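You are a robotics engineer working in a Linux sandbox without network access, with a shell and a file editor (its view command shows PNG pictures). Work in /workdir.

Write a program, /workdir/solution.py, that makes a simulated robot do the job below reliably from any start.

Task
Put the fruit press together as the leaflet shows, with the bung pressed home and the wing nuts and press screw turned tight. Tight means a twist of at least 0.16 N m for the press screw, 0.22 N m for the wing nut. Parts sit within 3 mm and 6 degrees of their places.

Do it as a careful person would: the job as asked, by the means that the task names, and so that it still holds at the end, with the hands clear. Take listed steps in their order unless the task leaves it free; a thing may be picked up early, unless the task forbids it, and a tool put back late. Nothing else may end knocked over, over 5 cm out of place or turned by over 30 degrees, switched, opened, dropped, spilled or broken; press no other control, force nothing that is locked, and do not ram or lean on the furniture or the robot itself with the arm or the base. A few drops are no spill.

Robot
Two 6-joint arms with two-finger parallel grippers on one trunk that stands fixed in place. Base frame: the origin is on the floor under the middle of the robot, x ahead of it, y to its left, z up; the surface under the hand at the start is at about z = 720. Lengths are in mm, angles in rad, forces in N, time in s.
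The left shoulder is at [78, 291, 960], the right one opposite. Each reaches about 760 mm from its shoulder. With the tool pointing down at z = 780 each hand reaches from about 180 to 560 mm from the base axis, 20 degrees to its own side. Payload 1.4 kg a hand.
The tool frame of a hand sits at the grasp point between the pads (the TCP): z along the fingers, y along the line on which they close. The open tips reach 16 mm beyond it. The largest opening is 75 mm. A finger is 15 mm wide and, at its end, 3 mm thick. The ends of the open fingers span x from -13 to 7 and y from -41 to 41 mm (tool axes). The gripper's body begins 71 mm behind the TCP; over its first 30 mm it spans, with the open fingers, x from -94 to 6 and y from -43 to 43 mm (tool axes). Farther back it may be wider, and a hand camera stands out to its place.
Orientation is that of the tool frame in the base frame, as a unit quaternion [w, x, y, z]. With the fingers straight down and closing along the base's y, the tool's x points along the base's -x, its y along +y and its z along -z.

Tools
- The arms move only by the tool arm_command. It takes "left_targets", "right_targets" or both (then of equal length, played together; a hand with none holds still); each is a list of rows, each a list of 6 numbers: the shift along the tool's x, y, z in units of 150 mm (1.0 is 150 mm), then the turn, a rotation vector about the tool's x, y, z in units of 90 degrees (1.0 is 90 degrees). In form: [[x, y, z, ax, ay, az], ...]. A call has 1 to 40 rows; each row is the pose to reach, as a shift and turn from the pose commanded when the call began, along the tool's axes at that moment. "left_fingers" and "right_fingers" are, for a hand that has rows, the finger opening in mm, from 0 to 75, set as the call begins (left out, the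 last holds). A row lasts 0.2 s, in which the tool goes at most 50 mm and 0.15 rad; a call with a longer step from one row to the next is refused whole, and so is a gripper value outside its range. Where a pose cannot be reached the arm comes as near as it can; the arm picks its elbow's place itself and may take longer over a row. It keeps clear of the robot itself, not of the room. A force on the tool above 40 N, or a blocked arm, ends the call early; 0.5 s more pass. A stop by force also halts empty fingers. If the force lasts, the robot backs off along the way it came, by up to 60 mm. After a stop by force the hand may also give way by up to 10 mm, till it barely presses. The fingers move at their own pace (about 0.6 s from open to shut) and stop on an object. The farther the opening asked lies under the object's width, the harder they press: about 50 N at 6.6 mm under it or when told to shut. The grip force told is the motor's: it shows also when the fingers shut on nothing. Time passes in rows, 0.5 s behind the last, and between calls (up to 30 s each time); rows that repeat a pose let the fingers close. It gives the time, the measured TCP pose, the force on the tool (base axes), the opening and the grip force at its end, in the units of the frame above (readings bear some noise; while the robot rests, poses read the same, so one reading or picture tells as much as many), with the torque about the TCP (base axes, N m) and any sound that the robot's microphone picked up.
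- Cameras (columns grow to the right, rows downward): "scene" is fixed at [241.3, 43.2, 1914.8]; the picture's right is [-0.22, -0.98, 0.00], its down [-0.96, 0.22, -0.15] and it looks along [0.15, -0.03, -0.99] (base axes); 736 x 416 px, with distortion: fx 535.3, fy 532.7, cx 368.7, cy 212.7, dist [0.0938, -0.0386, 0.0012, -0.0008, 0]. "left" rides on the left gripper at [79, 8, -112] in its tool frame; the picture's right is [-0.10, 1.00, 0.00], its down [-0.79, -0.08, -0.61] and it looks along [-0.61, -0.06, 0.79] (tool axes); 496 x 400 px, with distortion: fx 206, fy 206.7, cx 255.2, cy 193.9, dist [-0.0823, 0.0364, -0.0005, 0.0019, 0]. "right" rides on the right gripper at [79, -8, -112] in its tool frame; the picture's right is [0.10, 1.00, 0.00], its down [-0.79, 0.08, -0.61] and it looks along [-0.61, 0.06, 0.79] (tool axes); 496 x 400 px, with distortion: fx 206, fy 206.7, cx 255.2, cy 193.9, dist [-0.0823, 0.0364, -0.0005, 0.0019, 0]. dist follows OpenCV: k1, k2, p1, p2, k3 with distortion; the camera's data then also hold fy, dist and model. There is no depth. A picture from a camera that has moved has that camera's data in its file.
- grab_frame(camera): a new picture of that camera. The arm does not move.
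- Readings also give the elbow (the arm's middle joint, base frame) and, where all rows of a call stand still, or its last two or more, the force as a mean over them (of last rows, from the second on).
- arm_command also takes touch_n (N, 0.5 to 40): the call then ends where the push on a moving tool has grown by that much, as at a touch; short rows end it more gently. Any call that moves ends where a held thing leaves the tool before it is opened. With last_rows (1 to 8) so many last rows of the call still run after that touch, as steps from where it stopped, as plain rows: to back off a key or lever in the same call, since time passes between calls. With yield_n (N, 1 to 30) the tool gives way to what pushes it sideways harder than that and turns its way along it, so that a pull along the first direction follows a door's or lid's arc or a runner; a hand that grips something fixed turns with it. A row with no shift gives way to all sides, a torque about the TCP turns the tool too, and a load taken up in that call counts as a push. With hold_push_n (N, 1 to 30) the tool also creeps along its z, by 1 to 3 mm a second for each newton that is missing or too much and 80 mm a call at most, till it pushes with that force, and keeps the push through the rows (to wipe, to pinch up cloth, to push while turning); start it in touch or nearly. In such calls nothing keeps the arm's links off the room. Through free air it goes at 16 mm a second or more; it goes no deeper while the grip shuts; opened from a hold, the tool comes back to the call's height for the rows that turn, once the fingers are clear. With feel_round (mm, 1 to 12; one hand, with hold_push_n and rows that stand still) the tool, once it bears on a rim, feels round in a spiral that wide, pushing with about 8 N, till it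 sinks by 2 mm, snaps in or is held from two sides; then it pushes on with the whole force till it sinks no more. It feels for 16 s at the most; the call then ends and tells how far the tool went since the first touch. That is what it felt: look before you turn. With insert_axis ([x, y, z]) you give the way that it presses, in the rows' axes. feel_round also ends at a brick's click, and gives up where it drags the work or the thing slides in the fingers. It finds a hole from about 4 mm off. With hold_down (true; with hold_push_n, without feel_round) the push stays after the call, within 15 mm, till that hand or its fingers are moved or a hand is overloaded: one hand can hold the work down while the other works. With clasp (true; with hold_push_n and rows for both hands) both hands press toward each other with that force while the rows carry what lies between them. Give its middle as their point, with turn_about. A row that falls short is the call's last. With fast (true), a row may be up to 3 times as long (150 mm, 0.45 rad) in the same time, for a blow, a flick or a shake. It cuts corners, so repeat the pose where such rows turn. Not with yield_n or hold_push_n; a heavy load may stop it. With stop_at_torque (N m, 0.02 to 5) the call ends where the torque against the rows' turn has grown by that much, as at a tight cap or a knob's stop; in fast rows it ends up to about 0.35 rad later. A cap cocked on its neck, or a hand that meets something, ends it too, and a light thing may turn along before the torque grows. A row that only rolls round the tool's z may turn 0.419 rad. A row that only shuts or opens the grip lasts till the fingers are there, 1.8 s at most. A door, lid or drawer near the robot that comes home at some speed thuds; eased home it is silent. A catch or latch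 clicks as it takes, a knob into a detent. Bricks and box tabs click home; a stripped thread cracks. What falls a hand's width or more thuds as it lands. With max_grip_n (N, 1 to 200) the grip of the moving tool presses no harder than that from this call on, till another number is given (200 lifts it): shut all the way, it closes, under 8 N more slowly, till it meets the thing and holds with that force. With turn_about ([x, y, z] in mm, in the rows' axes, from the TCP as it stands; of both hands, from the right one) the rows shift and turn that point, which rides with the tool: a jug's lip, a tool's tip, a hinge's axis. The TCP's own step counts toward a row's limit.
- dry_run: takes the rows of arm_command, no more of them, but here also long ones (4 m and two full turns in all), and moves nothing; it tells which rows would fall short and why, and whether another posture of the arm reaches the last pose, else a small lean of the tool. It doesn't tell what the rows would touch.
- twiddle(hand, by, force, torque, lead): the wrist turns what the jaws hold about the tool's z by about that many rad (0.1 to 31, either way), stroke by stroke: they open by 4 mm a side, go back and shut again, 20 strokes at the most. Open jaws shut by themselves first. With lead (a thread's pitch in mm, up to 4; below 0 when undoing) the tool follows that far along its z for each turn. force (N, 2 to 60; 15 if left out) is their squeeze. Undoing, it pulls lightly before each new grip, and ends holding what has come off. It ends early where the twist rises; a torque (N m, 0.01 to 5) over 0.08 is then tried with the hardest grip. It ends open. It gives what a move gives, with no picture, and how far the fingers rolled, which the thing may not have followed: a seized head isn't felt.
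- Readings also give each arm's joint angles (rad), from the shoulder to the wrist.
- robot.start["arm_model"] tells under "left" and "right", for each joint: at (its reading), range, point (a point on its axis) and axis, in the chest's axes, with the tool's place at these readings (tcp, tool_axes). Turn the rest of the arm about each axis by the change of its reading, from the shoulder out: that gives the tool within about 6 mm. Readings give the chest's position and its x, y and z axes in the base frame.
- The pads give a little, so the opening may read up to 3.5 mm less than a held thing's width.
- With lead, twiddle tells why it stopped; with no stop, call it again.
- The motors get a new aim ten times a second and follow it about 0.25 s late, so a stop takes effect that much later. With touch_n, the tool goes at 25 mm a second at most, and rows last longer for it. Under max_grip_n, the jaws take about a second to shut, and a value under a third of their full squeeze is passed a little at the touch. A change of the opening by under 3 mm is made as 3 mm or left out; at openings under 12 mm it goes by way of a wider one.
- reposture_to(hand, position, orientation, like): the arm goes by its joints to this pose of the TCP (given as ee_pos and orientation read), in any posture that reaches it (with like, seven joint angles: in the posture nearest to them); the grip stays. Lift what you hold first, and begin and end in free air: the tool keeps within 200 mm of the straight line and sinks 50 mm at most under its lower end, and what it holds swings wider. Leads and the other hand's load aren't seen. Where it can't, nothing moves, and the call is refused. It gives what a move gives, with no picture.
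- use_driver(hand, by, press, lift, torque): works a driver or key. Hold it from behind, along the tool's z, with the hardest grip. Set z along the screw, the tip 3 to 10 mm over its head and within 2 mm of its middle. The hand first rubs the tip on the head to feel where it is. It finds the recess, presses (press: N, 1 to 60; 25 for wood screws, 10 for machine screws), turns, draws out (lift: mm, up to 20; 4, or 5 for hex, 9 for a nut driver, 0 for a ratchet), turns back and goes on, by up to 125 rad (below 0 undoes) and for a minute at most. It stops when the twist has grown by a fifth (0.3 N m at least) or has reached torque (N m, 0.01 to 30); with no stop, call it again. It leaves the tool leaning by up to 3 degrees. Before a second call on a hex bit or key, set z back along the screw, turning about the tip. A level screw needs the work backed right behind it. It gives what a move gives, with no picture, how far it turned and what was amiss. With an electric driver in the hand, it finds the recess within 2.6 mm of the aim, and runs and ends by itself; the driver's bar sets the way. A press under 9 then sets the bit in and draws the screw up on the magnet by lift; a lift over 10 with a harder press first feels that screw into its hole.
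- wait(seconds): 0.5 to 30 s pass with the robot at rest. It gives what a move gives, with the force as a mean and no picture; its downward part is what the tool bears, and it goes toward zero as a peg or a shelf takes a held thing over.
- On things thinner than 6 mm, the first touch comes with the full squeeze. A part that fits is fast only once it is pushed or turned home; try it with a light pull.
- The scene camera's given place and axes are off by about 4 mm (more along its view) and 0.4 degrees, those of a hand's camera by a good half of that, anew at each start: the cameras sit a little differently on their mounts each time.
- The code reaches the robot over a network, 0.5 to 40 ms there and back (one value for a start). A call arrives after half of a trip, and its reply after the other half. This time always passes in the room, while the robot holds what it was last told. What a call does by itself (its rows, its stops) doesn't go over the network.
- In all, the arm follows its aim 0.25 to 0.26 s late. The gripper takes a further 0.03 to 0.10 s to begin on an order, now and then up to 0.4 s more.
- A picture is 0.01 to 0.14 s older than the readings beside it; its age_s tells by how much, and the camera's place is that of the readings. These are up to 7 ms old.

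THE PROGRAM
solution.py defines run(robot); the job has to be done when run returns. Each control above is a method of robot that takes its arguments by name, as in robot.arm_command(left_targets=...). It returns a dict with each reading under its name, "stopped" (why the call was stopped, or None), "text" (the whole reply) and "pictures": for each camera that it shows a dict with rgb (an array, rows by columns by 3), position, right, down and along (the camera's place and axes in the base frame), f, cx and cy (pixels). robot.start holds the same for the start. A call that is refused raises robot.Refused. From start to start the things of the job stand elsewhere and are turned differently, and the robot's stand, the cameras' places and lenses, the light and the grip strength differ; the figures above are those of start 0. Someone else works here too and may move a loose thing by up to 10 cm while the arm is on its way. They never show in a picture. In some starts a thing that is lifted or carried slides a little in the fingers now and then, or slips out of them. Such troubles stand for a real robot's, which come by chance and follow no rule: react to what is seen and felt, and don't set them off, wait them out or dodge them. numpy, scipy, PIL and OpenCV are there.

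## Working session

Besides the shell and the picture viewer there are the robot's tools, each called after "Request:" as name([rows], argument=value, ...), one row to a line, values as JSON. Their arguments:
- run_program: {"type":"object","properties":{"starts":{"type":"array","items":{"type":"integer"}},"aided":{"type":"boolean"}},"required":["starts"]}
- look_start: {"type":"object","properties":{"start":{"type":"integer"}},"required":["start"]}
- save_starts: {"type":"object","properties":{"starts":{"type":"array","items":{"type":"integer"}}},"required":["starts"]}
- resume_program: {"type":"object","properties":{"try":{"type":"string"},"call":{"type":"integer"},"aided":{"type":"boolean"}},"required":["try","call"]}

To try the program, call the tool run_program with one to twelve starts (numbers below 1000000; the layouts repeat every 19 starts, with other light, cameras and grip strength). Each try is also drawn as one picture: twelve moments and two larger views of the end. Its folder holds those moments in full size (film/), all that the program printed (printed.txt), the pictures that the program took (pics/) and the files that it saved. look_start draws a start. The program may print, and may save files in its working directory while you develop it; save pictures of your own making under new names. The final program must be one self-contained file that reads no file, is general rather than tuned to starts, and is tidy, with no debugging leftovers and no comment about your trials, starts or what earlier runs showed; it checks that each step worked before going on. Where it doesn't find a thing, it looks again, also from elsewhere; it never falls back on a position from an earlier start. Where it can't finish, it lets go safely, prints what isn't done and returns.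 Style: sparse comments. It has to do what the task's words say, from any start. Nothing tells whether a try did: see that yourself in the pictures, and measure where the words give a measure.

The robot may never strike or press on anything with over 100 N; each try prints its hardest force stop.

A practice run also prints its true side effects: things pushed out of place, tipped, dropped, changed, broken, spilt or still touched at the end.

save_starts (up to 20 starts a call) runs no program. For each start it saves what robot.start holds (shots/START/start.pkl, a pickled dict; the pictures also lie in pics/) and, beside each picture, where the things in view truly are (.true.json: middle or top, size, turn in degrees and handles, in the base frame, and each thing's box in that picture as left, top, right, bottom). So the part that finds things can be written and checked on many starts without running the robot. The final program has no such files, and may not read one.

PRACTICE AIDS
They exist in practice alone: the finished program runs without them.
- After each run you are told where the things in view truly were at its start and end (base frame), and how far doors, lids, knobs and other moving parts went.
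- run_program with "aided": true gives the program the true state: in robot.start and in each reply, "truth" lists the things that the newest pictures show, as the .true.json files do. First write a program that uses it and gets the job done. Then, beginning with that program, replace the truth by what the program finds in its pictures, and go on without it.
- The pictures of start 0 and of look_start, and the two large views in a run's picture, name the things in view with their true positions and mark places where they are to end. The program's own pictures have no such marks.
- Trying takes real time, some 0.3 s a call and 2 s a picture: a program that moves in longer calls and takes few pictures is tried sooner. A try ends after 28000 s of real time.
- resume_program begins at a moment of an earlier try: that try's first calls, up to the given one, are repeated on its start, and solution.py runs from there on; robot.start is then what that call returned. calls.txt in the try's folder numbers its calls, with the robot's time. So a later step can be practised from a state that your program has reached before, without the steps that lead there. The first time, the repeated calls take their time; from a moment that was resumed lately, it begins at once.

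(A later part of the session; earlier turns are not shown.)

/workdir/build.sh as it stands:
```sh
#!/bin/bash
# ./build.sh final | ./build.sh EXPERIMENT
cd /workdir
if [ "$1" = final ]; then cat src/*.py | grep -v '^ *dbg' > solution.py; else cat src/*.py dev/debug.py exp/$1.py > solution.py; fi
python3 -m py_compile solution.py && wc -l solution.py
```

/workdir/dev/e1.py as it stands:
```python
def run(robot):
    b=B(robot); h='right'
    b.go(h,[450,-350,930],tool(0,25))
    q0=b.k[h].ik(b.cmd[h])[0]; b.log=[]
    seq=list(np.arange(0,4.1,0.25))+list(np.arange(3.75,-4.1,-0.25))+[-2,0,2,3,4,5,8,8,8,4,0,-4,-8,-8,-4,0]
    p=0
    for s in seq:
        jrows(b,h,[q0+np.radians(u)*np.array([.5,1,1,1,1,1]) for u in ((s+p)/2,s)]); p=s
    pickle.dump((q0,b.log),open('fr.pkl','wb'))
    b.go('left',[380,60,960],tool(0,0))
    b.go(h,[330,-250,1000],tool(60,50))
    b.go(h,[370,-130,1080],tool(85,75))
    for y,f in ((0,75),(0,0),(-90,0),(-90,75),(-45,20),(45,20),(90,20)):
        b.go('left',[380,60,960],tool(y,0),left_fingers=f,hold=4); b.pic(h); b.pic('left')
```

View /workdir/tmp/a.png

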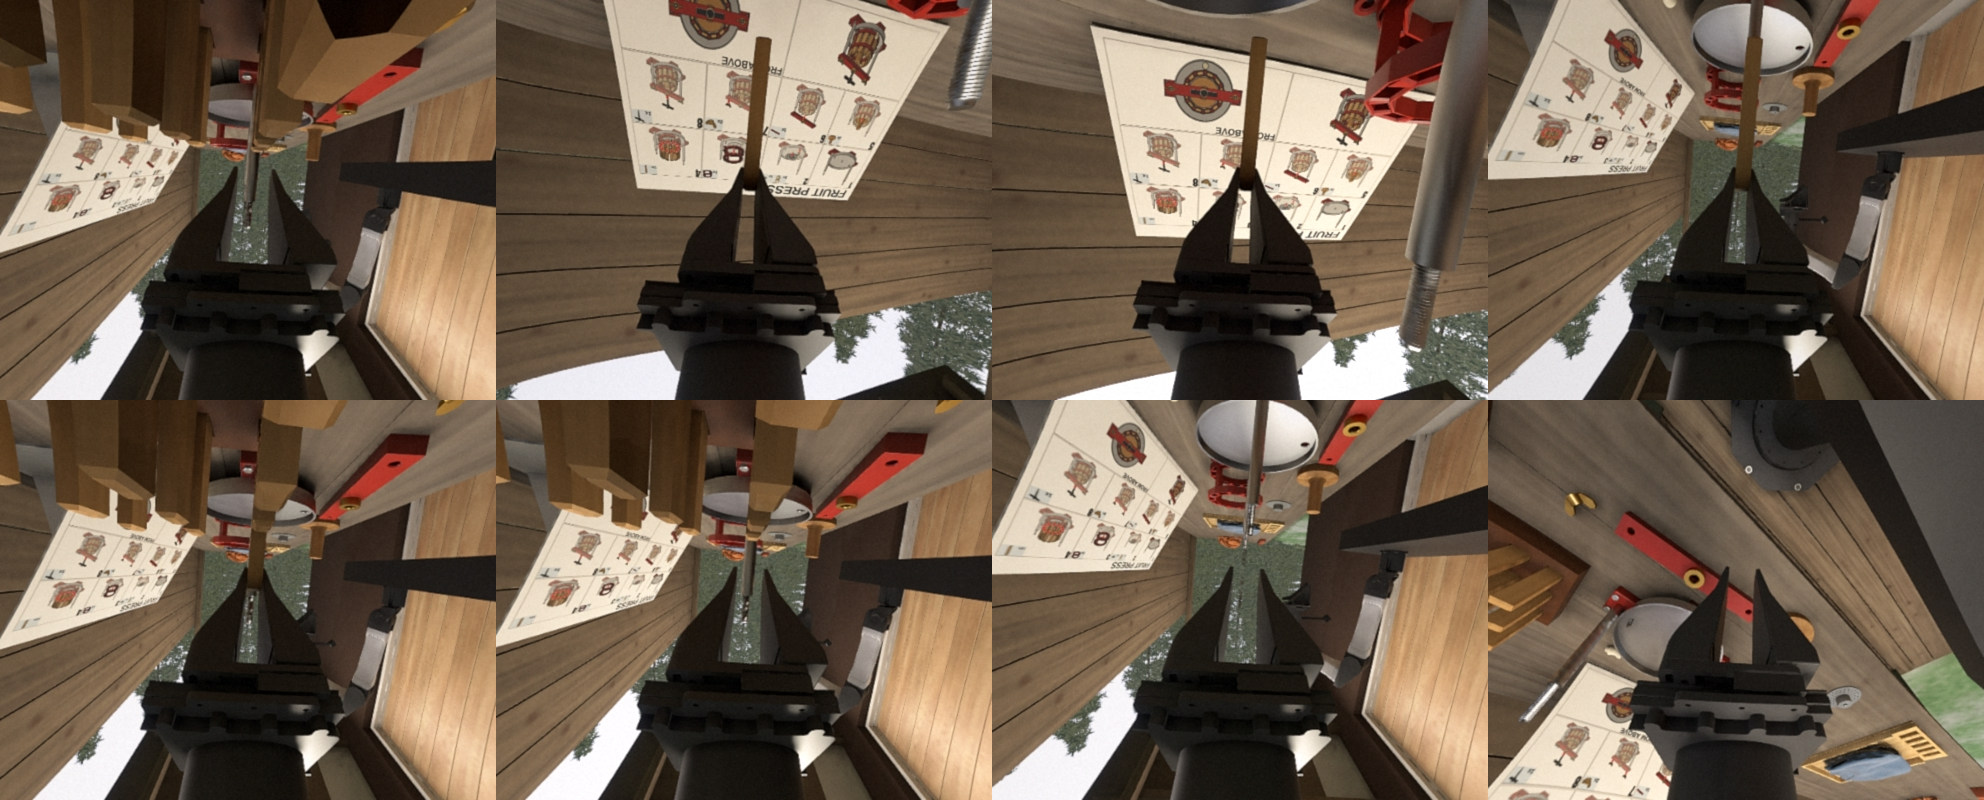

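```bash
cd /workdir && cat src/f_plan.py; cat src/i_turn.py
```

```text
# ---------------------------------------------------------------- planning

# Where on the pads a part is taken (tool x and z), and what that costs.
BITES = ((-2, 3, 0.0), (0, 8, 0.15), (3, 11.5, 0.5), (0, 11.5, 0.5))
NO_WAY = 1e3
ABOVE_ALL = TABLE + 135
NEAR_EDGE = 300.0
SPARE, PINCH_SPARE = 14.0, 9.0


def fingertips(gap):
    """The corners of the fingers' ends and of the gripper's body, in the tool frame."""
    half = np.asarray(gap, float)[..., None, None] / 2
    corners = np.array([[8, 2, 16], [-5, 2, 16], [-94, 26, -48.0]]) + half * [0, 1, 0]
    return np.concatenate([corners, corners * [1, -1, 1]], -2)


def grasps_of(part, holds, room, arm):
    """All ways to take a part by these holds: tool poses in its frame, widths and costs."""
    poses, widths, costs = [], [], []
    spins = pose(pointing(0, np.arange(-180, 180, 5.0)))
    for (frame, width, cost), flip, (x, z, extra) in itertools.product(holds, (0, 180), BITES):
        ways = frame @ pose(rz(flip)) @ spins @ shift(-x, 0, -z)
        hand = arm.hand_balls(width + 10)
        balls = np.concatenate([carry(ways, hand[:, :3]), np.tile(hand[:, 3:], (len(ways), 1, 1))], -1)
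        ways = ways[room.clearance(balls, [Thing(part, np.eye(4))], 4, floor=False) > 2.9]
        poses += list(ways)
        widths += [width] * len(ways)
        costs += [cost + extra] * len(ways)
    return np.array(poses), np.array(widths), np.array(costs)


def pinches_of(thing):
    """Ways to pinch a slim thing anyhow as it lies, also with the hand leaned sideways."""
    yaw, lean, tilt = grid(np.arange(0, 360, 7.5), (-30, -20, -10, 0, 10, 20, 30), np.arange(-30, 60, 5)).T
    points = (carry(thing.pose, np.r_[thing.part.corners, thing.part.points]) - thing.middle) @ rz(yaw)
    points *= np.abs(points[..., :1]) < 22
    low, high = points.min(1), points.max(1)
    widths, centres = (high - low)[:, 1], thing.middle + (rz(yaw) @ (low + high)[..., None])[..., 0] / 2
    tools = pose(rz(yaw) @ rx(lean) @ pointing(0, tilt), centres) @ shift(-1.5, 0, -11.5)
    lift = thing.corners[:, 2].min() + 2 - carry(tools, fingertips(widths + PINCH_SPARE))[..., 2].min(1)
    tools[:, 2, 3] += np.maximum(lift, 0)
    costs, usable = (widths - widths.min()) / 25 + (lean / 40) ** 2 + np.maximum(lift, 0) / 6, (lift < 7) & (widths < 62)
    return inv(thing.pose) @ tools[usable], widths[usable], costs[usable]


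class Stop:
    """A pose in which a part is put down or taken up. It is reached from above, the last way (entry) in touch."""

    def __init__(self, local, on=None, entry=0.0, lands=None, cost=0.0, spare=8.0, peek=None, back=0.0):
        self.local, self.on, self.entry, self.cost, self.spare = local, on, entry, cost, spare
        self.lands, self.peek, self.back = lands, peek, back

    @property
    def where(self):
        return self.local if self.on is None else self.on.pose @ self.local

    def holds(self, thing):
        """Whether the thing is here already."""
        if not thing.found or self.on is None or thing.holder is not self.on:
            return False
        error = (thing.pose - (self.where if self.lands is None else self.lands))[:3, 3]
        return np.linalg.norm(error[:2]) < 2 and error[2] < 3 and slant(thing.pose) < 5

    @property
    def rise(self):
        return max(self.entry + 24, ABOVE_ALL - self.where[2, 3])


class Planner:
    def __init__(self, room):
        self.room, self.grasps, self.shunned = room, {}, []
        trunk = Part("trunk", None, 0, 0)
        trunk.slab(*2 * (TRUNK[:2] + 9), 0, TRUNK[2] - TABLE, 0, 0)
        self.fixtures = [Thing(trunk.finish(), on_table(0, 0))]

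    def obstacles(self, *apart):
        return [thing for thing in self.room.known() if thing not in apart] + self.fixtures

    def clearance(self, arm, q, gap):
        """How far the arm and its load keep from all things, and from the height to which any loose thing reaches."""
        balls = arm.balls(q, gap)[..., :-13, :]
        links = arm.link_balls(q)[..., 5:, :]
        if arm.cargo:
            part = arm.cargo.part
            points = carry(arm.tool(q) @ arm.cargo.local, np.r_[part.corners, part.spots])
            balls = np.concatenate([balls, np.concatenate([points, 0 * points[..., :1]], -1)], -2)
        balls = np.concatenate([balls, links], -2)
        above = (balls[..., 2] - balls[..., 3]).min(-1) - ABOVE_ALL + 45
        return np.minimum(self.room.clearance(balls, self.obstacles(arm.cargo), 30.0), above)

    def route(self, arm, goal, gap):
        """Corners of a way in joint space that keeps off everything."""
        start, lift = arm.q, np.array([0, -1, 0, 1, 0, 0.0])
        low, high = arm.chain.limits.T + [[0.08], [-0.08]]
        rooms = self.clearance(arm, np.array([start, goal]), gap)
        ends = arm.chain.fk(np.array([start, goal]))

        def clear(corners, most):
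            for a, b in zip([start, *corners], corners):
                path = np.linspace(a, b, int(np.abs(b - a).max() / 0.05) + 3)
                apart = np.linalg.norm(arm.chain.fk(path)[:, None, :2, 3] - ends[:, :2, 3], axis=-1)
                need = np.minimum((rooms - 2 + 0.15 * apart).min(1), most)
                if (self.clearance(arm, path, gap) < need).any():
                    return False
            return True

        def length(corners):
            return np.linalg.norm(np.diff([start, *corners], axis=0) * [3, 3, 2, 1, 1, 0.7], axis=1).sum()

        def climbs(q):
            straight = arm.chain.ik(pose(p=np.outer([40, 80, 120], UP)) @ arm.chain.fk(q))
            steps = [[]] + [list(straight[:k + 1]) for k in np.flatnonzero(arm.margin(straight) > 0.03)]
            return steps + [way + [np.clip([q, *way][-1] + by * lift, low, high)] for way in steps[:3] for by in (0.12, 0.3)]

        rng, ups, downs = np.random.default_rng(0), climbs(start), [way[::-1] + [goal] for way in climbs(goal)]
        ways = sorted((up + down for up in ups for down in downs), key=length)
        middles = np.clip((start + goal) / 2 + 0.35 * lift + rng.normal(0, [0.25, 0.25, 0.3, 0.4, 0.3, 0.5], (120, 6)), low, high)
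        ways += sorted((ups[rng.integers(len(ups))] + [q] + downs[rng.integers(len(downs))]
                        for q in middles[middles[:, 2] > 0.5]), key=length)
        for most, corners in itertools.product((22, 10), ways):
            if clear(corners, most):
                return corners
        raise Failed("no free way for the arm")

    def way_out(self, thing):
        """The least shift along the table after which the thing can be lifted past what overhangs it."""
        points, others = carry(thing.pose, thing.part.points), self.obstacles(thing)
        if thing.holder is None:
            for distance in (0, 8, 16, 24, 32, 40):
                shifts = at_height(ngon(distance, 12), 0)
                lifts = (points + shifts[:, None])[:, None] + np.outer(np.arange(3, 45, 8), UP)[:, None]
                rooms = [self.room.room_at(lift.reshape(-1, 3), others) for lift in lifts[:12 if distance else 1]]
                if max(rooms) > (3 if distance else 0):
                    return shifts[np.argmax(rooms)]
        return np.zeros(3)

    def slides(self, thing, farthest):
        """For each direction, the shifts along the table that are open to the thing, with the room that they gain."""
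        points, others = carry(thing.pose, thing.part.points), self.obstacles(thing)
        first = self.room.room_at(points, others)
        for direction in at_height(ngon(1, 24), 0):
            steps = []
            for way in np.outer(np.arange(8, farthest + 1, 8), direction):
                room = self.room.room_at(points + way, others)
                if room < min(first - 1, 3) or thing.middle[0] + way[0] < NEAR_EDGE:
                    break
                steps.append((min(room, 25) - first - 0.1 * np.linalg.norm(way), way))
            if steps:
                yield steps

    def roomier(self, thing):
        """Places close by with more room, to which the thing can be slid."""
        steps = sorted(itertools.chain(*self.slides(thing, 40)), key=lambda step: -step[0])
        return [Stop(pose(p=way) @ thing.pose) for _, way in steps[:3]]

    def rakes(self, thing, stave):
        """How an upright stave can shift the thing to more room, best first: its first pose and its way."""
        options, others = [], self.obstacles(thing, stave)
        for steps, aside in itertools.product(self.slides(thing, 96), (0, -4, 4, -7, 7)):
            ahead = unit(steps[0][1])
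            start = thing.middle + ahead * (((thing.corners - thing.middle) @ ahead).min() - 13)
            start = pose(rz(heading(ahead)), np.r_[start[:2], thing.corners[:, 2].min() + 3]) @ shift(y=aside)
            for gain, way in [(0, -8 * ahead), (0, 0 * ahead), *steps]:
                if self.room.room_at(carry(start, stave.part.points) + way + 8 * ahead, others) < 2.5:
                    break
                options.append((gain - 0.2 * abs(aside), start, way + 8 * ahead))
        return [option[1:] for option in sorted(options, key=lambda option: -option[0]) if option[0] > 4]

    def way_cost(self, stop, way, arm, tools):
        """What it costs to go on along the table from these tool poses."""
        cost = np.zeros(len(tools))
        for moved in (pose(p=way) @ tools, pose(p=way / 2) @ tools):
            cost += self.reach_cost(arm, moved, stop.rise)
            free = cost < NO_WAY
            if free.any():
                cost[free] += self.crowd_cost(arm, moved[free], np.full(free.sum(), 20), stop, [])
        return cost

    def free_places(self, thing, lie, step=45, keep_off=()):
        """For each turn of the thing, lying so, its poses on the open table that suit the one arm, the other and both."""
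        y0, y1 = self.room.area[2:]
        spots = at_height(grid(np.arange(NEAR_EDGE + 20, 520, 20), np.arange(y0 + 120, y1 - 120, 20)), TABLE + 20)
        reaches = np.array([np.abs(np.linalg.norm((spots - arm.chain.shoulder)[:, :2], axis=1) - 340) for arm in self.room.arms])
        lie = pose(p=-np.r_[carry(lie, thing.part.middle)[:2], carry(lie, thing.part.corners)[:, 2].min()]) @ lie
        bulk = thing.part.middle + grid(*(span(half, 30) for half in thing.part.halves))
        footprint, places = np.unique((carry(lie, bulk) * [1, 1, 0]).round(), axis=0), []
        for yaw in range(0, 360, step):
            points = spots[:, None] + footprint @ rz(yaw).T
            rooms = self.room.clearance(np.dstack([points, 0 * points[..., 0]]), self.obstacles(thing), 95, floor=False)
            usable = (rooms > 25) & (points[..., 0].min(1) > NEAR_EDGE)
            for point in keep_off:
                rooms -= 3 * np.maximum(170 - np.linalg.norm((points - point)[..., :2], axis=2).min(1), 0)
            best = {np.argmax(np.where(usable, rooms - 0.3 * reach, -np.inf)) for reach in (*reaches, reaches.max(0))}
            places += [on_table(*spots[k, :2], yaw) @ lie for k in best if usable[k]]
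        return places

    def set_downs(self, thing, keep_off=()):
        return [Stop(place) for place in self.free_places(thing, thing.resting, 45, keep_off)]

    def lay_downs(self, thing):
        return [Stop(place, spare=12) for place in self.free_places(thing, thing.part.rests[-1][0], 30)]

    def reach_cost(self, arm, tools, rise):
        cost = 0.0
        for height in (0, rise):
            margin = arm.margin(arm.solve(shift(z=height) @ tools, exact=False))
            cost = np.maximum(cost, np.where(margin < 0.07, NO_WAY, 4 * np.maximum(0.35 - margin, 0) ** 2 / 0.35))
        return cost

    def crowd_cost(self, arm, tools, gaps, stop, apart, least=1.0):
        """What the nearness of other things costs on the way back and up from these tool poses, and for the view."""
        cost, heights = np.zeros(len(tools)), np.r_[0, np.arange(12, stop.rise + 20, 25).clip(None, stop.rise)]
        for back, height in itertools.product(np.unique([0, stop.back]), heights):
            open_ = np.flatnonzero(cost < NO_WAY)
            if len(open_):
                lifted = pose(p=height * UP - back * unit(tools[open_, :3, 2] * [1, 1, 0])) @ tools[open_]
                balls = arm.balls(arm.solve(lifted, exact=False), gaps[open_], lifted)
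                room = self.room.clearance(np.delete(balls, np.s_[-13:-8], 1), self.obstacles(*apart), 20, floor=False)
                floor = (balls[..., 2] - balls[..., 3]).min(1) - TABLE
                price = 1.5 * (1 - room / 20) ** 3 + np.maximum(1 - floor / 4, 0)
                cost[open_] = np.maximum(cost[open_], np.where((room < least) | (floor < 1.5 * (least - 1)), NO_WAY, price))
        ahead = carry(shift(z=25) @ tools @ arm.lens, [[0, 0, 30]])
        view = self.room.clearance(np.dstack([ahead, 0 * ahead[..., 0]]), self.obstacles(*apart), 45, floor=False)
        return cost + 1.5 * (1 - view / 45)

    def plan(self, thing, goals, middles=(), taste=None, rough=False):
        """The first carry of the cheapest chain of carries: its cost, arm, grasp, width and where it ends."""
        part, arms, pinched = thing.part, self.room.arms, rough and thing.part.slim
        if (part, rough) not in self.grasps:
            self.grasps[part, rough] = grasps_of(part, part.holds + part.pinches * rough, self.room, arms[0])
        poses, widths, costs = pinches_of(thing) if pinched else self.grasps[part, rough]
        holder = thing.holder if thing.holder in arms else None
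        if holder:
            poses, widths, costs = np.r_[poses, [inv(thing.local)]], np.r_[widths, holder.gap + 2], np.r_[costs, 0]
        n = len(poses)
        stops = [Stop(thing.pose, spare=PINCH_SPARE if pinched else SPARE), *middles, *goals]
        ends = np.arange(len(stops)) > len(middles)
        puts = [stop.where for stop in stops]
        takes = [where if stop.lands is None else stop.lands for stop, where in zip(stops, puts)]
        edge = np.array([[8, 0, 16, 1], [-5, 0, 16, 1], [-94, 0, -48, 1], [100, 0, -125, 1.0]]).T

        def first_guess(where, stop):
            tools = where @ poses
            above = (tools[:, 2] @ edge).min(1) > TABLE - 0.5
            cost = np.full((len(arms), n), NO_WAY)
            for row, arm in zip(cost, arms):
                row[above] = self.reach_cost(arm, tools[above], stop.rise)
                for tool in [tool for user, tool in self.shunned if user is arm]:
                    near = np.linalg.norm(tools[:, :3, 3] - tool[:3, 3], axis=1) < 20
                    row += 0.7 * near * ((tools[:, :3, :3] * tool[:3, :3]).sum((1, 2)) > 2.9)
            return cost.ravel()

        table = np.full((2, len(stops), len(arms) * n), NO_WAY)
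        for i, stop in enumerate(stops):
            if i:
                table[1, i] = first_guess(puts[i], stop) + stop.cost
            if i and not ends[i]:
                table[0, i] = table[1, i] - stop.cost if stop.lands is None else first_guess(takes[i], stop)
            elif i and taste:
                table[1, i] += np.concatenate([taste(arm, puts[i] @ poses) for arm in arms])
        if not holder:
            table[0, 0] = first_guess(takes[0], stops[0])
        checked = table >= NO_WAY
        if holder:
            table[0, 1:, n - 1::n] = NO_WAY
            table[0, 0, arms.index(holder) * n + n - 1] = 0
        holding = np.tile(costs, len(arms)) + 2.0
        for _ in range(400):
            reached, chains = np.where(np.arange(len(stops)), NO_WAY, 0.0), []
            for _ in range(3 if middles else 1):
                lifted = reached[:, None] + table[0]
                held = lifted.min(0) + holding
                total = held + table[1]
                reached = total.min(1)
                chains.append((np.where(ends, reached, 2 * NO_WAY), total, lifted))
            last = int(np.argmin([chain[0].min() for chain in chains]))
            cost, i = chains[last][0].min(), chains[last][0].argmin()
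            if cost >= NO_WAY:
                return None
            sure = True
            for _, total, lifted in chains[last::-1]:
                g, end = total[i].argmin(), i
                i = lifted[:, g].argmin()
                merit = lifted[i] + holding + table[1, end]
                for side, row in ((0, i), (1, end)):
                    if not checked[side, row, g]:
                        sure = False
                        batch = np.argsort(np.where(checked[side, row], 2 * NO_WAY, merit))[:120]
                        batch = batch[~checked[side, row, batch] & (merit[batch] < NO_WAY)]
                        checked[side, row, batch] = True
                        for k, arm in enumerate(arms):
                            own = batch[batch // n == k]
                            tools = (takes, puts)[side][row] @ poses[own % n]
                            gaps = widths[own % n] + (stops[row].spare if side else stops[0].spare)
                            table[side, row, own] += self.crowd_cost(arm, tools, gaps, stops[row], [thing])
            if sure:
                dbg("plan", thing.part.name, float(cost), "carries", last + 1, arms[g // n], "tilts", tilt_of(takes[0] @ poses[g % n]), tilt_of(puts[end] @ poses[g % n]), "width", widths[g % n], "to", puts[end])
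                return cost, arms[g // n], poses[g % n], widths[g % n], stops[end]
        return None


# ---------------------------------------------------------------- turning

BITE, TIGHT, TIGHT_PUSH = 0.1, 0.3, 9.0
CRANK, BAR = 33.0, 92.4


def clockwise(point, deg, pitch=0.0):
    """The motion of a right-hand thread that stands upright at the point."""
    return pose(rz(-deg), point - np.multiply.outer(deg, UP) * pitch / 360) @ pose(p=-point)


class Turner(Carrier):
    def captive(self, arm):
        """Whether the foot of the held thing is kept from going to and fro."""
        here, places = arm.pose, []
        for way in (5, -5):
            arm.follow([arm.solve(here @ shift(y=way))], free=False, rest=2)
            places.append(carry(arm.pose, arm.foot))
        dbg("  play", places[0] - places[1])
        return np.linalg.norm(places[0] - places[1]) < 4.5

    def enter(self, arm, stop, goal):
        """Sets the held thing into a narrow seat, feeling for it in a spiral with the lightest touch."""
        share = np.linspace(0, 1, 36)
        for radius in (2.0, 3.0, 4.0, 3.0, 5.0):
            mouth = shift(z=stop.entry) @ goal
            arm.line(shift(z=-3) @ mouth, 4, free=False)
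            dbg("  down", arm.miss(mouth, arm.foot))
            if arm.miss(mouth, arm.foot)[2] < 4:
                centre = np.clip(0.5 * arm.miss(mouth, arm.foot), -2, 2) * [1, 1, 0]
                spiral = rz(1260 * share) @ [radius, 0, 0] * np.sqrt(share)[:, None] - np.outer(3 + 2 * share, UP)
                arm.follow(arm.solve(pose(p=centre + spiral) @ mouth), free=False)
                dbg("  felt", arm.miss(mouth, arm.foot))
            self.wiggle(arm, shift(z=-min(stop.entry, 10)) @ mouth, 1.5, 2.0)
            dbg("  pushed", arm.miss(mouth, arm.foot))
            *aside, depth = arm.miss(mouth, arm.foot)
            if min(stop.entry / 4, 4) < depth and np.linalg.norm(aside) < 7 and (depth > 7 or self.captive(arm)):
                arm.line(goal, 6, free=False)
                self.wiggle(arm, goal, 1.0, 3.0)
                dbg("  home", arm.miss(mouth, arm.foot))
                return goal
            arm.line(shift(z=HOVER) @ mouth, 6, free=False)
            goal = self.sight(arm, stop, knocked=True)
            arm.settle(shift(z=stop.entry + HOVER) @ goal, 0.7, arm.foot)
        raise Failed(f"the {arm.cargo.part.name} doesn't go in")

    def press(self, arm, goal):
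        """Presses the held thing down, harder and harder. Tells whether it snapped in."""
        arm.heard, force = [], 2.0
        while force < 41 and arm.force[2] < 32 and arm.miss(goal, arm.foot)[2] < 7 and not arm.heard:
            force += 3
            arm.follow([arm.solve(goal)] * 2, (arm.foot, -force * UP), False)
            dbg("  press", force, arm.miss(goal, arm.foot), arm.force)
        arm.follow([arm.solve(goal)] * 5, (arm.foot, np.outer([-1.1, -1.1, -0.7, -0.4, -0.1], force * UP)), False)
        return bool(arm.heard)

    def gauge(self, arm, thing, sure=False, least=0.25):
        """Finds how a part stands on its thread; unless sure of its turn, it tries all turns."""
        room, view, first, results = self.room, self.look(arm, self.base), thing.pose, []
        for yaw in range(0, 180, 15):
            thing.put(first @ pose(rz(yaw)), thing.holder)
            spins, heights = grid(span(6, 3), span(thing.part.pitch + 1, 0.8)).T
            room.choose([view], thing, thing.pose @ pose(rz(spins), np.outer(heights, UP)), 1.0)
            room.adjust([view], {thing: spread(z=1.5, az=3)}, reaches=(2, 1.5))
            results.append((room.agreement([view], thing)[0], thing.local))
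            if sure and results[0][0] > 0.5:
                break
        fit, thing.local = max(results, key=lambda result: result[0])
        dbg("  gauge", thing, fit, room.tint([view], thing), len(results))
        dbg_view(room, view)
        if fit < least:
            thing.lose()
            raise Failed(f"the {thing.part.name} is not on its thread")

    def stroke_room(self, arm, tools, thing):
        """How far clockwise the arm can turn these tool poses about the thing."""
        paths = clockwise(thing.pose[:3, 3], np.arange(0, 181, 7.5)) @ tools[:, None]
        free = arm.margin(arm.solve(np.array([paths, shift(z=15) @ paths]), exact=False)).min(0) > 0.1
        if free.any():
            hand = arm.hand_balls(60)
            hand = hand[hand[:, 2] < -10]
            balls = np.dstack([carry(paths[free], hand[:, :3]), np.tile(hand[:, 3], (free.sum(), 1))])
            free[free] = self.room.clearance(balls, self.planner.obstacles(thing), 5) > 3
        return np.cumprod(free, 1)[:, 1:].sum(1) * 7.5

    def purchase(self, thing, twists):
        """Which of these holds on a part on its thread gives the longest stroke: arm, grasp and width."""
        options, tilts = [], np.arange(5, 51, 5.0)
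        for arm, (frame, width), flip in itertools.product(self.arms, twists, (0, 180)):
            grasps = frame @ pose(pointing(flip, tilts)) @ pose(p=-TIP)
            angles = self.stroke_room(arm, thing.pose @ grasps, thing)
            far = np.linalg.norm(arm.pose[:3, 3] - thing.middle) > 150
            options += [(min(angle, 150 if len(twists) > 1 else 35) - abs(tilt - 15) / 2 - 20 * far, arm, grasp, width)
                        for angle, tilt, grasp in zip(angles, tilts, grasps) if angle > 10]
        if not options:
            return self.purchase(thing, thing.part.twists) if len(twists) == 1 else None
        return max(options, key=lambda option: option[0])[1:]

    def stroke(self, arm, thing, step, push, running, most):
        """Turns the gripped part step by step, till the twist has grown by most. Tells the twists felt."""
        first, axis, gap, angle, twists = arm.pose, thing.pose[:3, 3], arm.gap, 0.0, [running]
        reach = max(self.stroke_room(arm, first[None], thing)[0], 15)
        while angle < reach and twists[-1] < running + most:
            end = min(angle + (step if twists[-1] < running + BITE else 5), reach)
            path = clockwise(axis, np.linspace(angle, end, int((end - angle) / 7.6) + 2)[1:], thing.part.pitch) @ first
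            arm.follow(arm.solve(path), (TIP, -push * UP), False)
            dbg("  twist", end, arm.torque[2], np.degrees(displacement(arm.pose, path[-1])[5]), arm.gap)
            if abs(arm.gap - gap) > 0.8:
                break
            angle = end
            twists.append(arm.torque[2])
        turned = -heading(arm.pose[:3, :3] @ first[:3, :3].T @ [1, 0, 0]) % 360
        thing.put(clockwise(axis, turned if turned < 270 else 0, thing.part.pitch) @ thing.pose, thing.holder)
        return twists[1:], twists[-1] < running + BITE and angle == reach

    def wind(self, nut, seat):
        """Turns a nut down to the seat's height, by the tips and by the hub in turn, then tight by the tips."""
        history, smooth, left, unfelt = [], True, nut.pose[2, 3] - seat, 1
        for _ in range(60):
            hold = self.purchase(nut, nut.part.twists[:2 if smooth or left > 2.5 else 1])
            if hold is None:
                raise Failed("the wing nut is out of reach")
            arm, grasp, width = hold
            above, by_tips = shift(z=12) @ nut.pose @ grasp, width == nut.part.twists[0][1]
            dbg("STROKE", arm, tilt_of(above), width)
            back = wrap(heading(above[:3, 1]) - heading(arm.pose[:3, 1]) - 90) + 90
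            path = arm.solve(clockwise(nut.middle, back * np.linspace(0.9, 0, 10)) @ above)
            if np.linalg.norm(arm.miss(above)) < 40 and arm.margin(path).min() > 0.04 and np.abs(path[0] - arm.q).max() < 0.8:
                arm.sweep(path, fingers=62)
            else:
                self.travel(arm, arm.solve(shift(z=8) @ above), 62)
            self.gauge(arm, nut, smooth, 0.15 + 0.1 * unfelt)
            if np.linalg.norm(displacement(above, nut.pose @ grasp)[3:]) > 0.15:
                continue
            left, running = nut.pose[2, 3] - seat, np.median(history) if len(history) > 2 else 0.15
            arm.line(nut.pose @ grasp, 8, free=False)
            arm.settle(nut.pose @ grasp, 1.5, TIP, 2, free=False)
            arm.relax(0, max_grip_n=200)
            dbg("  gap", arm.gap, arm.miss(nut.pose @ grasp, TIP))
            twists, step = [], 180 if left > 3 else 30 if left > 1.5 else 12 if smooth else 6
            unfelt = 0 if abs(arm.gap + 1.1 - width) < 1.3 else unfelt + 1
            if not unfelt:
                twists, smooth = self.stroke(arm, nut, step, 3.0 * (left > 6), running, 1.5 * TIGHT if by_tips else BITE)
                arm.relax()
            arm.fingers(62)
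            if by_tips and left < 2 and max(twists, default=0) > running + TIGHT:
                return arm.line(shift(z=15) @ arm.pose, 8, free=False)
            history += twists if smooth else []
        raise Failed("the wing nut doesn't get tight")

    def crank_attitude(self, centre):
        """The arm and the turn of its hand with which the closed fingertips go round the centre best."""
        ring = centre + np.vstack([at_height(ngon(CRANK + 10, 6), z) for z in (-10, 10)])
        yaw, tilt = grid(np.arange(-90, 91, 10), np.arange(15, 66, 5)).T
        options = []
        for arm in self.arms:
            stack = arm.solve(pose(pointing(yaw, tilt)[:, None], ring) @ pose(p=-TIP), exact=False)
            margin = arm.margin(stack).min(1)
            cost = tilt / 10 + 15 * np.maximum(0.35 - margin, 0) ** 2 + 0.5 * np.abs(stack[:, 0, 4] - np.pi / 2)
            options += [(cost[k], arm, pointing(yaw[k], tilt[k])) for k in np.flatnonzero(margin > 0.08)]
        if not options:
            raise Failed("the screw is out of reach")
        return min(options, key=lambda option: option[0])[1:]

    def crank(self, screw, seat):
        """Turns the screw down to the seat's height and tight, with the closed fingertips on its bar."""
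        def tip_at(angle, height):
            return pose(R, centre + rz(angle) @ [CRANK, 0, 0] + np.multiply.outer(height + BAR - 7, UP)) @ pose(p=-TIP)

        force, arm = 1.0, None
        for _ in range(16):
            other, R = self.crank_attitude(carry(screw.pose, BAR * UP))
            centre = (screw.pose[:3, 3] + 6 * R[:, 2]) * [1, 1, 0]
            near = heading(-R[:, 2])
            above = pose(p=-20 * unit(R[:, 2] * [1, 1, 0]) + 28 * UP) @ tip_at(near, screw.pose[2, 3])
            if other is arm:
                arm.line(above, 20)
            else:
                arm = other
                self.travel(arm, arm.solve(above), 0)
            self.gauge(arm, screw)
            angle, height = near + wrap(heading(screw.pose[:3, 0]) + 90 - near, 180), screw.pose[2, 3]
            if force >= TIGHT_PUSH and height < seat + 2.5:
                return
            dbg("CRANK", arm, tilt_of(pose(R)), angle, height - seat)
            arm.line(tip_at(angle, height + 28), 20)
            arm.line(tip_at(angle, height), 10)
            force, sink, stop = 1.0, 0.0, max(height - 12, seat + 2) if height > seat + 4 else height - 4
            while height > stop and force < TIGHT_PUSH:
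                step = 180 if height > seat + 3 and force < 4 else 20
                angles = angle - np.linspace(0, step, step // 20 + 1)[1:]
                heights = height - (angle - angles) * screw.part.pitch / 360
                path, pushes = tip_at(angles, heights), force * rz(angles) @ [0, -1, 0]
                arm.follow(arm.solve(shift(z=sink) @ path), (TIP, pushes), False)
                lag = wrap(heading(carry(arm.pose, TIP) - centre) - angles[-1])
                give = arm.chain.jacobian(arm.q, carry(arm.pose, TIP))[:3].T @ rz(angles[-1]) @ [0, -1, 0]
                force = max(force + 0.7 * np.radians(lag) * CRANK / (1e-3 * give ** 2 @ (1 / STIFFNESS)), 0.5)
                sink = np.clip(sink + 0.5 * arm.miss(path[-1], TIP)[2], -8, 4)
                dbg("  crank", wrap(angles[-1]), heights[-1] - seat, "lag", lag, "force", force, arm.miss(path[-1], TIP), np.linalg.norm((carry(arm.pose, TIP) - screw.pose[:3, 3])[:2]), arm.force)
                angle, height = angles[-1] + lag, heights[-1] + lag * screw.part.pitch / 360
            arm.relax()
            arm.line(tip_at(angle + 15, height + 28), 10, free=False)
            screw.put(shift(z=height - screw.pose[2, 3]) @ screw.pose, screw.holder)
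        raise Failed("the press screw doesn't get tight")
```

```bash
cd /workdir && ./build.sh e1 && cat exp/e1.py | head -60
```

```text
2776 solution.py

run0 = run
def run(robot): run0(Tap(robot))
```

Request:
save_starts(starts=[36,37,39,40,41,42,43,44,45,46,47,48])

```text
shots/36: start.pkl, pics/000_scene.true.json, pics/000_right.true.json, pics/000_left.true.json
shots/37: start.pkl, pics/000_scene.true.json, pics/000_right.true.json, pics/000_left.true.json
shots/39: start.pkl, pics/000_scene.true.json, pics/000_right.true.json, pics/000_left.true.json
shots/40: start.pkl, pics/000_scene.true.json, pics/000_right.true.json, pics/000_left.true.json
shots/41: start.pkl, pics/000_scene.true.json, pics/000_right.true.json, pics/000_left.true.json
shots/42: start.pkl, pics/000_scene.true.json, pics/000_right.true.json, pics/000_left.true.json
shots/43: start.pkl, pics/000_scene.true.json, pics/000_right.true.json, pics/000_left.true.json
shots/44: start.pkl, pics/000_scene.true.json, pics/000_right.true.json, pics/000_left.true.json
shots/45: start.pkl, pics/000_scene.true.json, pics/000_right.true.json, pics/000_left.true.json
shots/46: start.pkl, pics/000_scene.true.json, pics/000_right.true.json, pics/000_left.true.json
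shots/47: start.pkl, pics/000_scene.true.json, pics/000_right.true.json, pics/000_left.true.json
shots/48: start.pkl, pics/000_scene.true.json, pics/000_right.true.json, pics/000_left.true.json
```

Request:
run_program(starts=[36])

```text
start 36: the program ran to its end; ended at 2015 s after 1142 calls; force stops 0; side effects: none; picture: runs/064_start36/film.png
truly, at the start (base frame, mm): strainer disc middle [385.0, 473.0, 730.0], turned -127.0 degrees; basket cage middle [527.0, 245.0, 756.0], turned 131.0 degrees; stave middle [496.0, -132.0, 773.0], turned 0.0 degrees; stave middle [496.0, -174.0, 773.0], turned 0.0 degrees; stave middle [496.0, -216.0, 773.0], turned 0.0 degrees; stave middle [496.0, -258.0, 773.0], turned 0.0 degrees; stave middle [540.0, -132.0, 773.0], turned 0.0 degrees; stave middle [540.0, -174.0, 773.0], turned 0.0 degrees; stave middle [540.0, -216.0, 773.0], turned 0.0 degrees; stave middle [540.0, -258.0, 773.0], turned 0.0 degrees; stave middle [584.0, -132.0, 773.0], turned 0.0 degrees; stave middle [584.0, -174.0, 773.0], turned 0.0 degrees; stave middle [584.0, -216.0, 773.0], turned 0.0 degrees; stave middle [584.0, -258.0, 773.0], turned 0.0 degrees; press ram middle [347.0, 201.0, 764.0], turned -1.0 degrees; cross beam middle [367.0, 12.0, 733.0], turned -85.0 degrees
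truly, at the end (base frame, mm): strainer disc middle [495.0, 61.0, 756.0], turned -131.0 degrees; basket cage middle [495.0, 60.0, 782.0], turned 90.0 degrees; stave middle [480.0, 6.0, 795.0], turned -105.0 degrees; stave middle [509.0, 114.0, 795.0], turned -105.0 degrees; stave middle [441.0, 75.0, 795.0], turned -15.0 degrees; stave middle [509.0, 6.0, 795.0], turned -76.0 degrees; stave middle [549.0, 45.0, 795.0], turned -15.0 degrees; stave middle [481.0, 114.0, 795.0], turned -75.0 degrees; stave middle [534.0, 20.0, 795.0], turned -45.0 degrees; stave middle [456.0, 100.0, 795.0], turned -45.0 degrees; stave middle [534.0, 99.0, 795.0], turned 45.0 degrees; stave middle [455.0, 20.0, 795.0], turned 45.0 degrees; stave middle [549.0, 74.0, 795.0], turned 15.0 degrees; stave middle [441.0, 46.0, 795.0], turned 15.0 degrees; press ram middle [494.0, 62.0, 810.0], turned 1.0 degrees; cross beam middle [494.0, 60.0, 887.0], turned -90.0 degrees
The press is put together.
```

```bash
cd /workdir; grep 'FAILED\|STOPPED\|MAKE\|RAKE\|ram at\|CRASH' runs/064_start36/log.txt; awk -F/ '$1>=20 && $1<=110' runs/064_start36/log.txt | grep -v 'weigh\|alike\| try ' | cut -c1-260 | head -70; grep -n 'def make_bung' -A22 src/c_shape.py; grep -n 'def make_base' -A28 src/c_shape.py
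```

```text
45/18 125 RAKE [589.4 115.1 723.0 yaw -75.0 slant 0.0] [ 24.85 -92.73   0.  ]
550/119 995   ram at [-1.06  2.1  -1.3 ] 0.89 61 cage [0.27 0.07 0.02] left (hd -140 tilt -5)
571/122 1025   ram at [ 1.45 -0.24 -1.19] 0.93 60 cage [-0.06  0.04  0.03] left (hd -140 tilt -5)
588/125 1052   ram at [-0.21  1.3  -1.06] 0.92 60 cage [-0.04 -0.02  0.02] left (hd -140 tilt -5)
593/127 1066 FAILED the wing nut is not where it was 
25/11 41   align left 0.71 [0.64 0.89 0.66 0.94 0.76 0.85 0.47] [293.  67. 325. 147. 102.  95.   7.]
25/11 41   align left 0.69 [0.6  0.87 0.71 0.83 0.82 0.   0.84] [288.  75. 318. 146.  39.   0.  36.]
25/11 41   align left 0.70 [0.67 0.9  0.73 0.87 0.   0.   0.81] [237.  70. 195.  21.   0.   0.  52.]
25/11 41   align left 0.70 [0.59 0.87 0.66 0.87 0.84 0.88 0.  ] [293.  61. 196. 145.  99.  95.   0.]
25/11 41   align left 0.72 [0.65 0.9  0.67 0.9  0.86 0.   0.78] [265.  49.  40. 144.  20.   0.  53.]
25/11 41   align right 0.46 [0.44 0.8  0.18 0.8  0.24 0.   0.7 ] [260.  66. 194. 147.  54.   0.  47.]
25/11 41   align right 0.39 [0.36 0.87 0.18 0.62 0.21 0.08 0.52] [290.  85. 218. 148.  40.  18.   8.]
25/11 41   align right 0.66 [0.64 0.9  0.62 0.88 0.75 0.85 0.  ] [298.  67. 294.  43.  77.  17.   0.]
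25/11 41   align right 0.66 [0.59 0.91 0.56 0.75 0.81 0.8  0.  ] [212.  39. 140. 148. 100.  93.   0.]
25/11 41   align right 0.66 [0.62 0.87 0.52 0.89 0.   0.   0.77] [262.  78. 156. 142.   0.   0.  47.]
25/11 41   align right 0.61 [0.56 0.88 0.5  0.78 0.65 0.81 0.62] [293.  85. 215. 148.  42.  30.   7.]
25/11 41   align right 0.71 [0.65 0.9  0.68 0.94 0.69 0.   0.78] [271.  66. 216. 147.  60.   0.  46.]
25/11 41 leaflet leaflet[675.5 190.3 720.0 yaw 6.0 slant 0.0] (np.float64(0.6085599491190766), 492)
25/11 41 SURVEY base[494.9 60.3 720.4 yaw 0.2 slant 0.0] rack[540.9 -194.9 720.3 yaw 0.2 slant 0.0] basket cage[527.1 245.5 719.9 yaw 131.5 slant 0.0] cross beam[366.6 12.2 720.2 yaw 95.3 slant 0.0] press ram[346.4 200.5 719.6 yaw -1.0 slant 0.0] strainer disc
27/12 71 FIND bung[?]
30/13 79 FIND bung[?]
33/14 88 FIND bung[?]
36/15 97 FIND bung[?]
39/16 106 FIND bung[?]
42/17 114 FIND? bung[593.3 69.1 729.0 yaw 0.0 slant 90.0]
44/18 123 FIND bung[590.4 67.9 729.0 yaw -2.6 slant 90.0]
45/18 125 plan stave 6.14 carries 1 right tilts (hd 90 tilt 60) (hd 15 tilt 60) width 10 to [589.4 115.1 723.0 yaw -75.0 slant 0.0]
45/18 125 RAKE [589.4 115.1 723.0 yaw -75.0 slant 0.0] [ 24.85 -92.73   0.  ]
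45/18 125 plan stave 6.14 carries 1 right tilts (hd 90 tilt 60) (hd 15 tilt 60) width 10 to [589.4 115.1 723.0 yaw -75.0 slant 0.0]
48/19 138   camera [-0.03  0.69 -0.46] [-0.12 -0.04  0.02] 109.81 109.81 rack[540.9 -194.9 720.3 yaw 0.2 slant 0.0]
48/19 138   spot stave[496.7 -132.0 724.3 yaw 0.2 slant 0.0] 0.00 0 0.00
50/20 141   camera [-0.76 -0.91 -1.64] [-0.12  0.   -0.08] 173.14 244.60 rack[540.3 -193.6 720.4 yaw 0.2 slant 0.0]
50/20 141   spot stave[496.2 -130.7 724.6 yaw 1.5 slant 1.3] 0.74 24 0.15
52/20 144   at grasp [ 0.54 -0.47 -1.51]
53/20 145   gap 9.00 10 [ 0.45 -0.88 -2.58]
56/21 152   camera [-0.41  0.04 -0.16] [0.01 0.   0.01] 2.52 2.52 {}
56/21 152     guess [ 0.12 -0.17  0.81 -0.67 -0.27 -0.44] 0.88 36
56/21 152     guess [ 0.12 -0.17  0.81 -0.67 -0.27 -0.44] 0.88 36
56/21 152   in hand [ 0.12 -0.17  0.81 -0.67 -0.27 -0.44] 0.88 0.88 36
58/22 155   camera [-0.48 -1.49 -3.58] [-0.13  0.08 -0.01] 9.68 27.70 {}
58/22 155     guess [ 0.76 -0.09  1.07 -0.89 -0.05 -0.52] 0.91 36
58/22 155     guess [ 0.85 -0.02  0.93 -0.62 -0.13 -0.39] 0.90 36
58/22 155   in hand [ 0.63  0.07  0.27 -0.22  0.23 -0.08] 0.91 0.90 36
58/22 155   off [-0.31  1.3   3.76]
62/22 160   settled [0.29 0.59 2.4 ]
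63/22 162   lower 23.60 [ -1.89  -0.68 -28.45] [1.  0.6 0.5]
64/22 166   wiggle [  5.76   3.57 -14.18] [ 3.2  4.4 -0.3]
65/22 167   lower -2 [-1.52 -1.18 -2.93] [ 0.5 -0.1  0.9]
66/22 173   raked [ 0.46 -1.33 -0.28]
67/22 176 plan stave 3.60 carries 1 right tilts (hd 14 tilt 60) (hd 89 tilt 60) width 11.00 to [496.1 -130.8 724.4 yaw 0.2 slant 0.0]
69/23 180   camera [ 0.01 -0.04 -0.5 ] [-0.11 -0.05  0.09] 70.57 70.57 rack[540.3 -193.6 720.4 yaw 0.2 slant 0.0]
69/23 180     guess [ 0.19 -0.66  0.72 -0.85 -0.   -0.55] 0.64 36
69/23 180     guess [ 0.27 -0.72  0.5  -0.24 -0.08 -0.12] 0.65 36
69/23 180   in hand [-0.58 -0.57 -0.35  0.04  0.04 -0.03] 0.64 0.65 36
71/24 183   camera [-0.24 -2.31 -1.31] [-0.02  0.04  0.06] 192.26 210.89 rack[541.1 -194.7 720.4 yaw 0.3 slant 0.0]
71/24 183     guess [ 1.78 -0.67  1.78 -0.93 -0.03 -0.49] 0.76 14
71/24 183     guess [ 2.09 -0.52  1.36 -0.17 -0.04 -0.36] 0.76 16
71/24 183   in hand [ 1.6  -0.02  1.06 -0.08 -0.03  0.06] 0.76 0.76 16
71/24 183   off [ 0.02 -0.29 -0.01]
71/24 183   settled [ 0.02 -0.29 -0.01]
72/24 185   lower 15.01 [ -0.64  -1.24 -15.65] [-0.4 -1.3  0.2]
73/24 187   lower -2 [-0.21 -0.93  1.09] [ 0.6 -2.1  0.5]
77/25 191   camera [-0.44 -2.21 -2.43] [-0.14  0.02 -0.  ] 248.44 257.68 rack[540.7 -193.6 720.4 yaw 0.3 slant 0.0]
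77/25 191 PLACED stave[496.5 -130.8 724.7 yaw -0.1 slant 0.9] [ 0.17 -0.    0.31  0.92  0.07 -0.41] 0.65 24
77/25 191 PLACED stave[496.7 -130.8 761.8 yaw 0.4 slant 0.7] [ 0.35 -0.   37.47 -0.   -0.68  0.06] 0.54 26
77/25 191   hits 161.33 159.64
79/26 193 FIND? bung[259.4 -17.5 729.0 yaw 178.9 slant 90.0]
82/27 204 FIND bung[?]
83/28 204 FIND bung[?]
84/29 204 FIND? bung[622.3 -12.2 729.0 yaw 15.6 slant 90.0]
86/30 209 FIND bung[625.7 -17.9 729.0 yaw 16.2 slant 90.0]
86/30 209 plan bung 3.55 carries 1 left tilts (hd -38 tilt 40) (hd -38 tilt 40) width 29.31 to [385.0 315.0 729.0 yaw 16.2 slant 90.0]
88/31 216   camera [-0.63  1.33 -0.63] [0.02 0.09 0.06] 33.21 54.88 bung[622.5 -12.0 728.9 yaw 11.9 slant 90.0]
88/31 216   spot bung[622.5 -12.0 728.9 yaw 11.9 slant 90.0] 0.64 53 0.73
90/32 219   camera [-0.21  1.43 -0.75] [0.04 0.05 0.06] 23.28 25.51 bung[624.6 -14.8 728.9 yaw 10.1 slant 90.0]
250:def make_bung():
251-    bung = Part("bung", "cream", 0, 12)
252-    profile = ((0, 4.8), (1.5, 6.1), (7.2, 6.1), (7.3, 9), (11, 9), (14.7, 7.2), (21.6, 7.2), (25.4, 9), (31.6, 9))
253-    for ((z0, r0), (z1, r1)), n in zip(zip(profile, profile[1:]), (0, 3, 0, 2, 2, 3, 2, 3)):
254-        bung.cone(z0, z1, r0, r1, n)
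255-    for z, r, n in ((0, 4.8, 10), (7.2, 9, 14), (31.6, 8.6, 14)):
256-        bung.circle(z, r, n)
257-    bung.drum(6.1, 0, 7.2)
258-    bung.drum(9, 7.2, 31.6)
259-    bung.hold((0, 0, 27.5), AROUND, 18)
260-    bung.rests, bung.alike = [], [pose(rx(180), z * UP) for z in (31.6, 38.8)]
261-    bung.rest(ry(90), 360, 11)
262-    return bung.finish()
263-
264-
265-def make_nut():
266-    nut = Part("wing nut", "brass", 180, 12)
267-    nut.rod(8.4, 0, 11, 3, (14, 14))
268-    nut.circle(0, 4.5, 8)
269-    nut.circle(11, 4.5, 8)
270-    wing = np.array([[9, 0.5], [20, 11], [20, 18], [17, 21], [12, 19.3], [7, 10.5]])
271-    for yaw in (0, 180):
272-        nut.frame = pose(rz(yaw) @ rx(90))
132:def make_base():
133-    base = Part("base", "steel", 360, 30)
134-    base.rod(92.4, 19, FLOOR, 0, (48, 0))
135-    base.circle(37.5, 92.4, 48)
136-    base.circle(37.5, 88.7, 48)
137-    base.drum(92.4, 18, 37.5, wall=4)
138-    outer, inner = ngon(92.4, 24), ngon(88.7, 24)
139-    for k in range(24):
140-        base.solid(np.array([outer[k], outer[k - 1], inner[k], inner[k - 1]]), FLOOR, 37.5)
141-    base.circle(FLOOR, 6.5, 16, x=DRAIN)
142-    for y in (-PIN, 0, PIN):
143-        base.rod(3.1, FLOOR, FLOOR + 17, 3, (0, 0), y=y)
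144-    for side in (-1, 1):
145-        base.rod(7, 16.5, SHOULDER, 16, (0, 8), y=side * POST)
146-        base.cone(SHOULDER, STUD_TOP - 4, 4, 4, 5, y=side * POST)
147-        base.cone(STUD_TOP - 4, STUD_TOP, 4, 2.5, 1, y=side * POST)
148-        base.circle(STUD_TOP, 2.5, 6, y=side * POST)
149-        base.drum(4, SHOULDER, STUD_TOP, y=side * POST)
150-        base.slab(46, 49.5, 0, 16.5, 6, 2, y=side * 94.75)
151-    base.slab(176, 41, 0, 15.5, [0, 6], 2)
152-    return base.finish()
153-
154-
155-def make_leaflet():
156-    leaflet = Part("leaflet", "cream", 360, 0)
157-    leaflet.frame = pose(ry(30))
158-    leaflet.loop(np.array([[0, -210, 0], [0, 210, 0], [0, 210, 297], [0, -210, 297.0]]), [24, 16])
159-    for y, z in grid(np.arange(-175, 176, 70), [0, 100, 200]):
160-        leaflet.solid(rect(2, 76, 1, y), z - 4, z + 100)
```

```bash
cd /workdir && python3 - <<'E'
from PIL import Image
im=Image.new('RGB',(1500,1000))
a=Image.open('runs/062_start36/pics/004_scene.png'); print(a.size)
a=Image.open('runs/062_start36/pics/078_right.png').crop((100,0,300,160)).resize((750,600),Image.LANCZOS); im.paste(a,(0,0))
a=Image.open('runs/062_start36/pics/079_left.png').crop((40,160,240,320)).resize((750,600),Image.LANCZOS); im.paste(a,(750,0))
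import glob
fs=sorted(glob.glob('runs/062_start36/film/*')); print(fs)
for k,f in enumerate([fs[1],fs[11]]):
    a=Image.open(f); print(a.size)
    w,h=a.size
    im.paste(a.crop((int(w*.42),int(h*.25),int(w*.78),int(h*.6))).resize((750,400),Image.LANCZOS),(750*k,600))
im.save('tmp/a.png')
E
```

```text
(736, 416)
['runs/062_start36/film/00_0s.png', 'runs/062_start36/film/01_7s.png', 'runs/062_start36/film/02_14s.png', 'runs/062_start36/film/03_26s.png', 'runs/062_start36/film/04_41s.png', 'runs/062_start36/film/05_73s.png', 'runs/062_start36/film/06_85s.png', 'runs/062_start36/film/07_92s.png', 'runs/062_start36/film/08_107s.png', 'runs/062_start36/film/09_121s.png', 'runs/062_start36/film/10_128s.png', 'runs/062_start36/film/11_169s.png']
(640, 400)
(640, 400)
```

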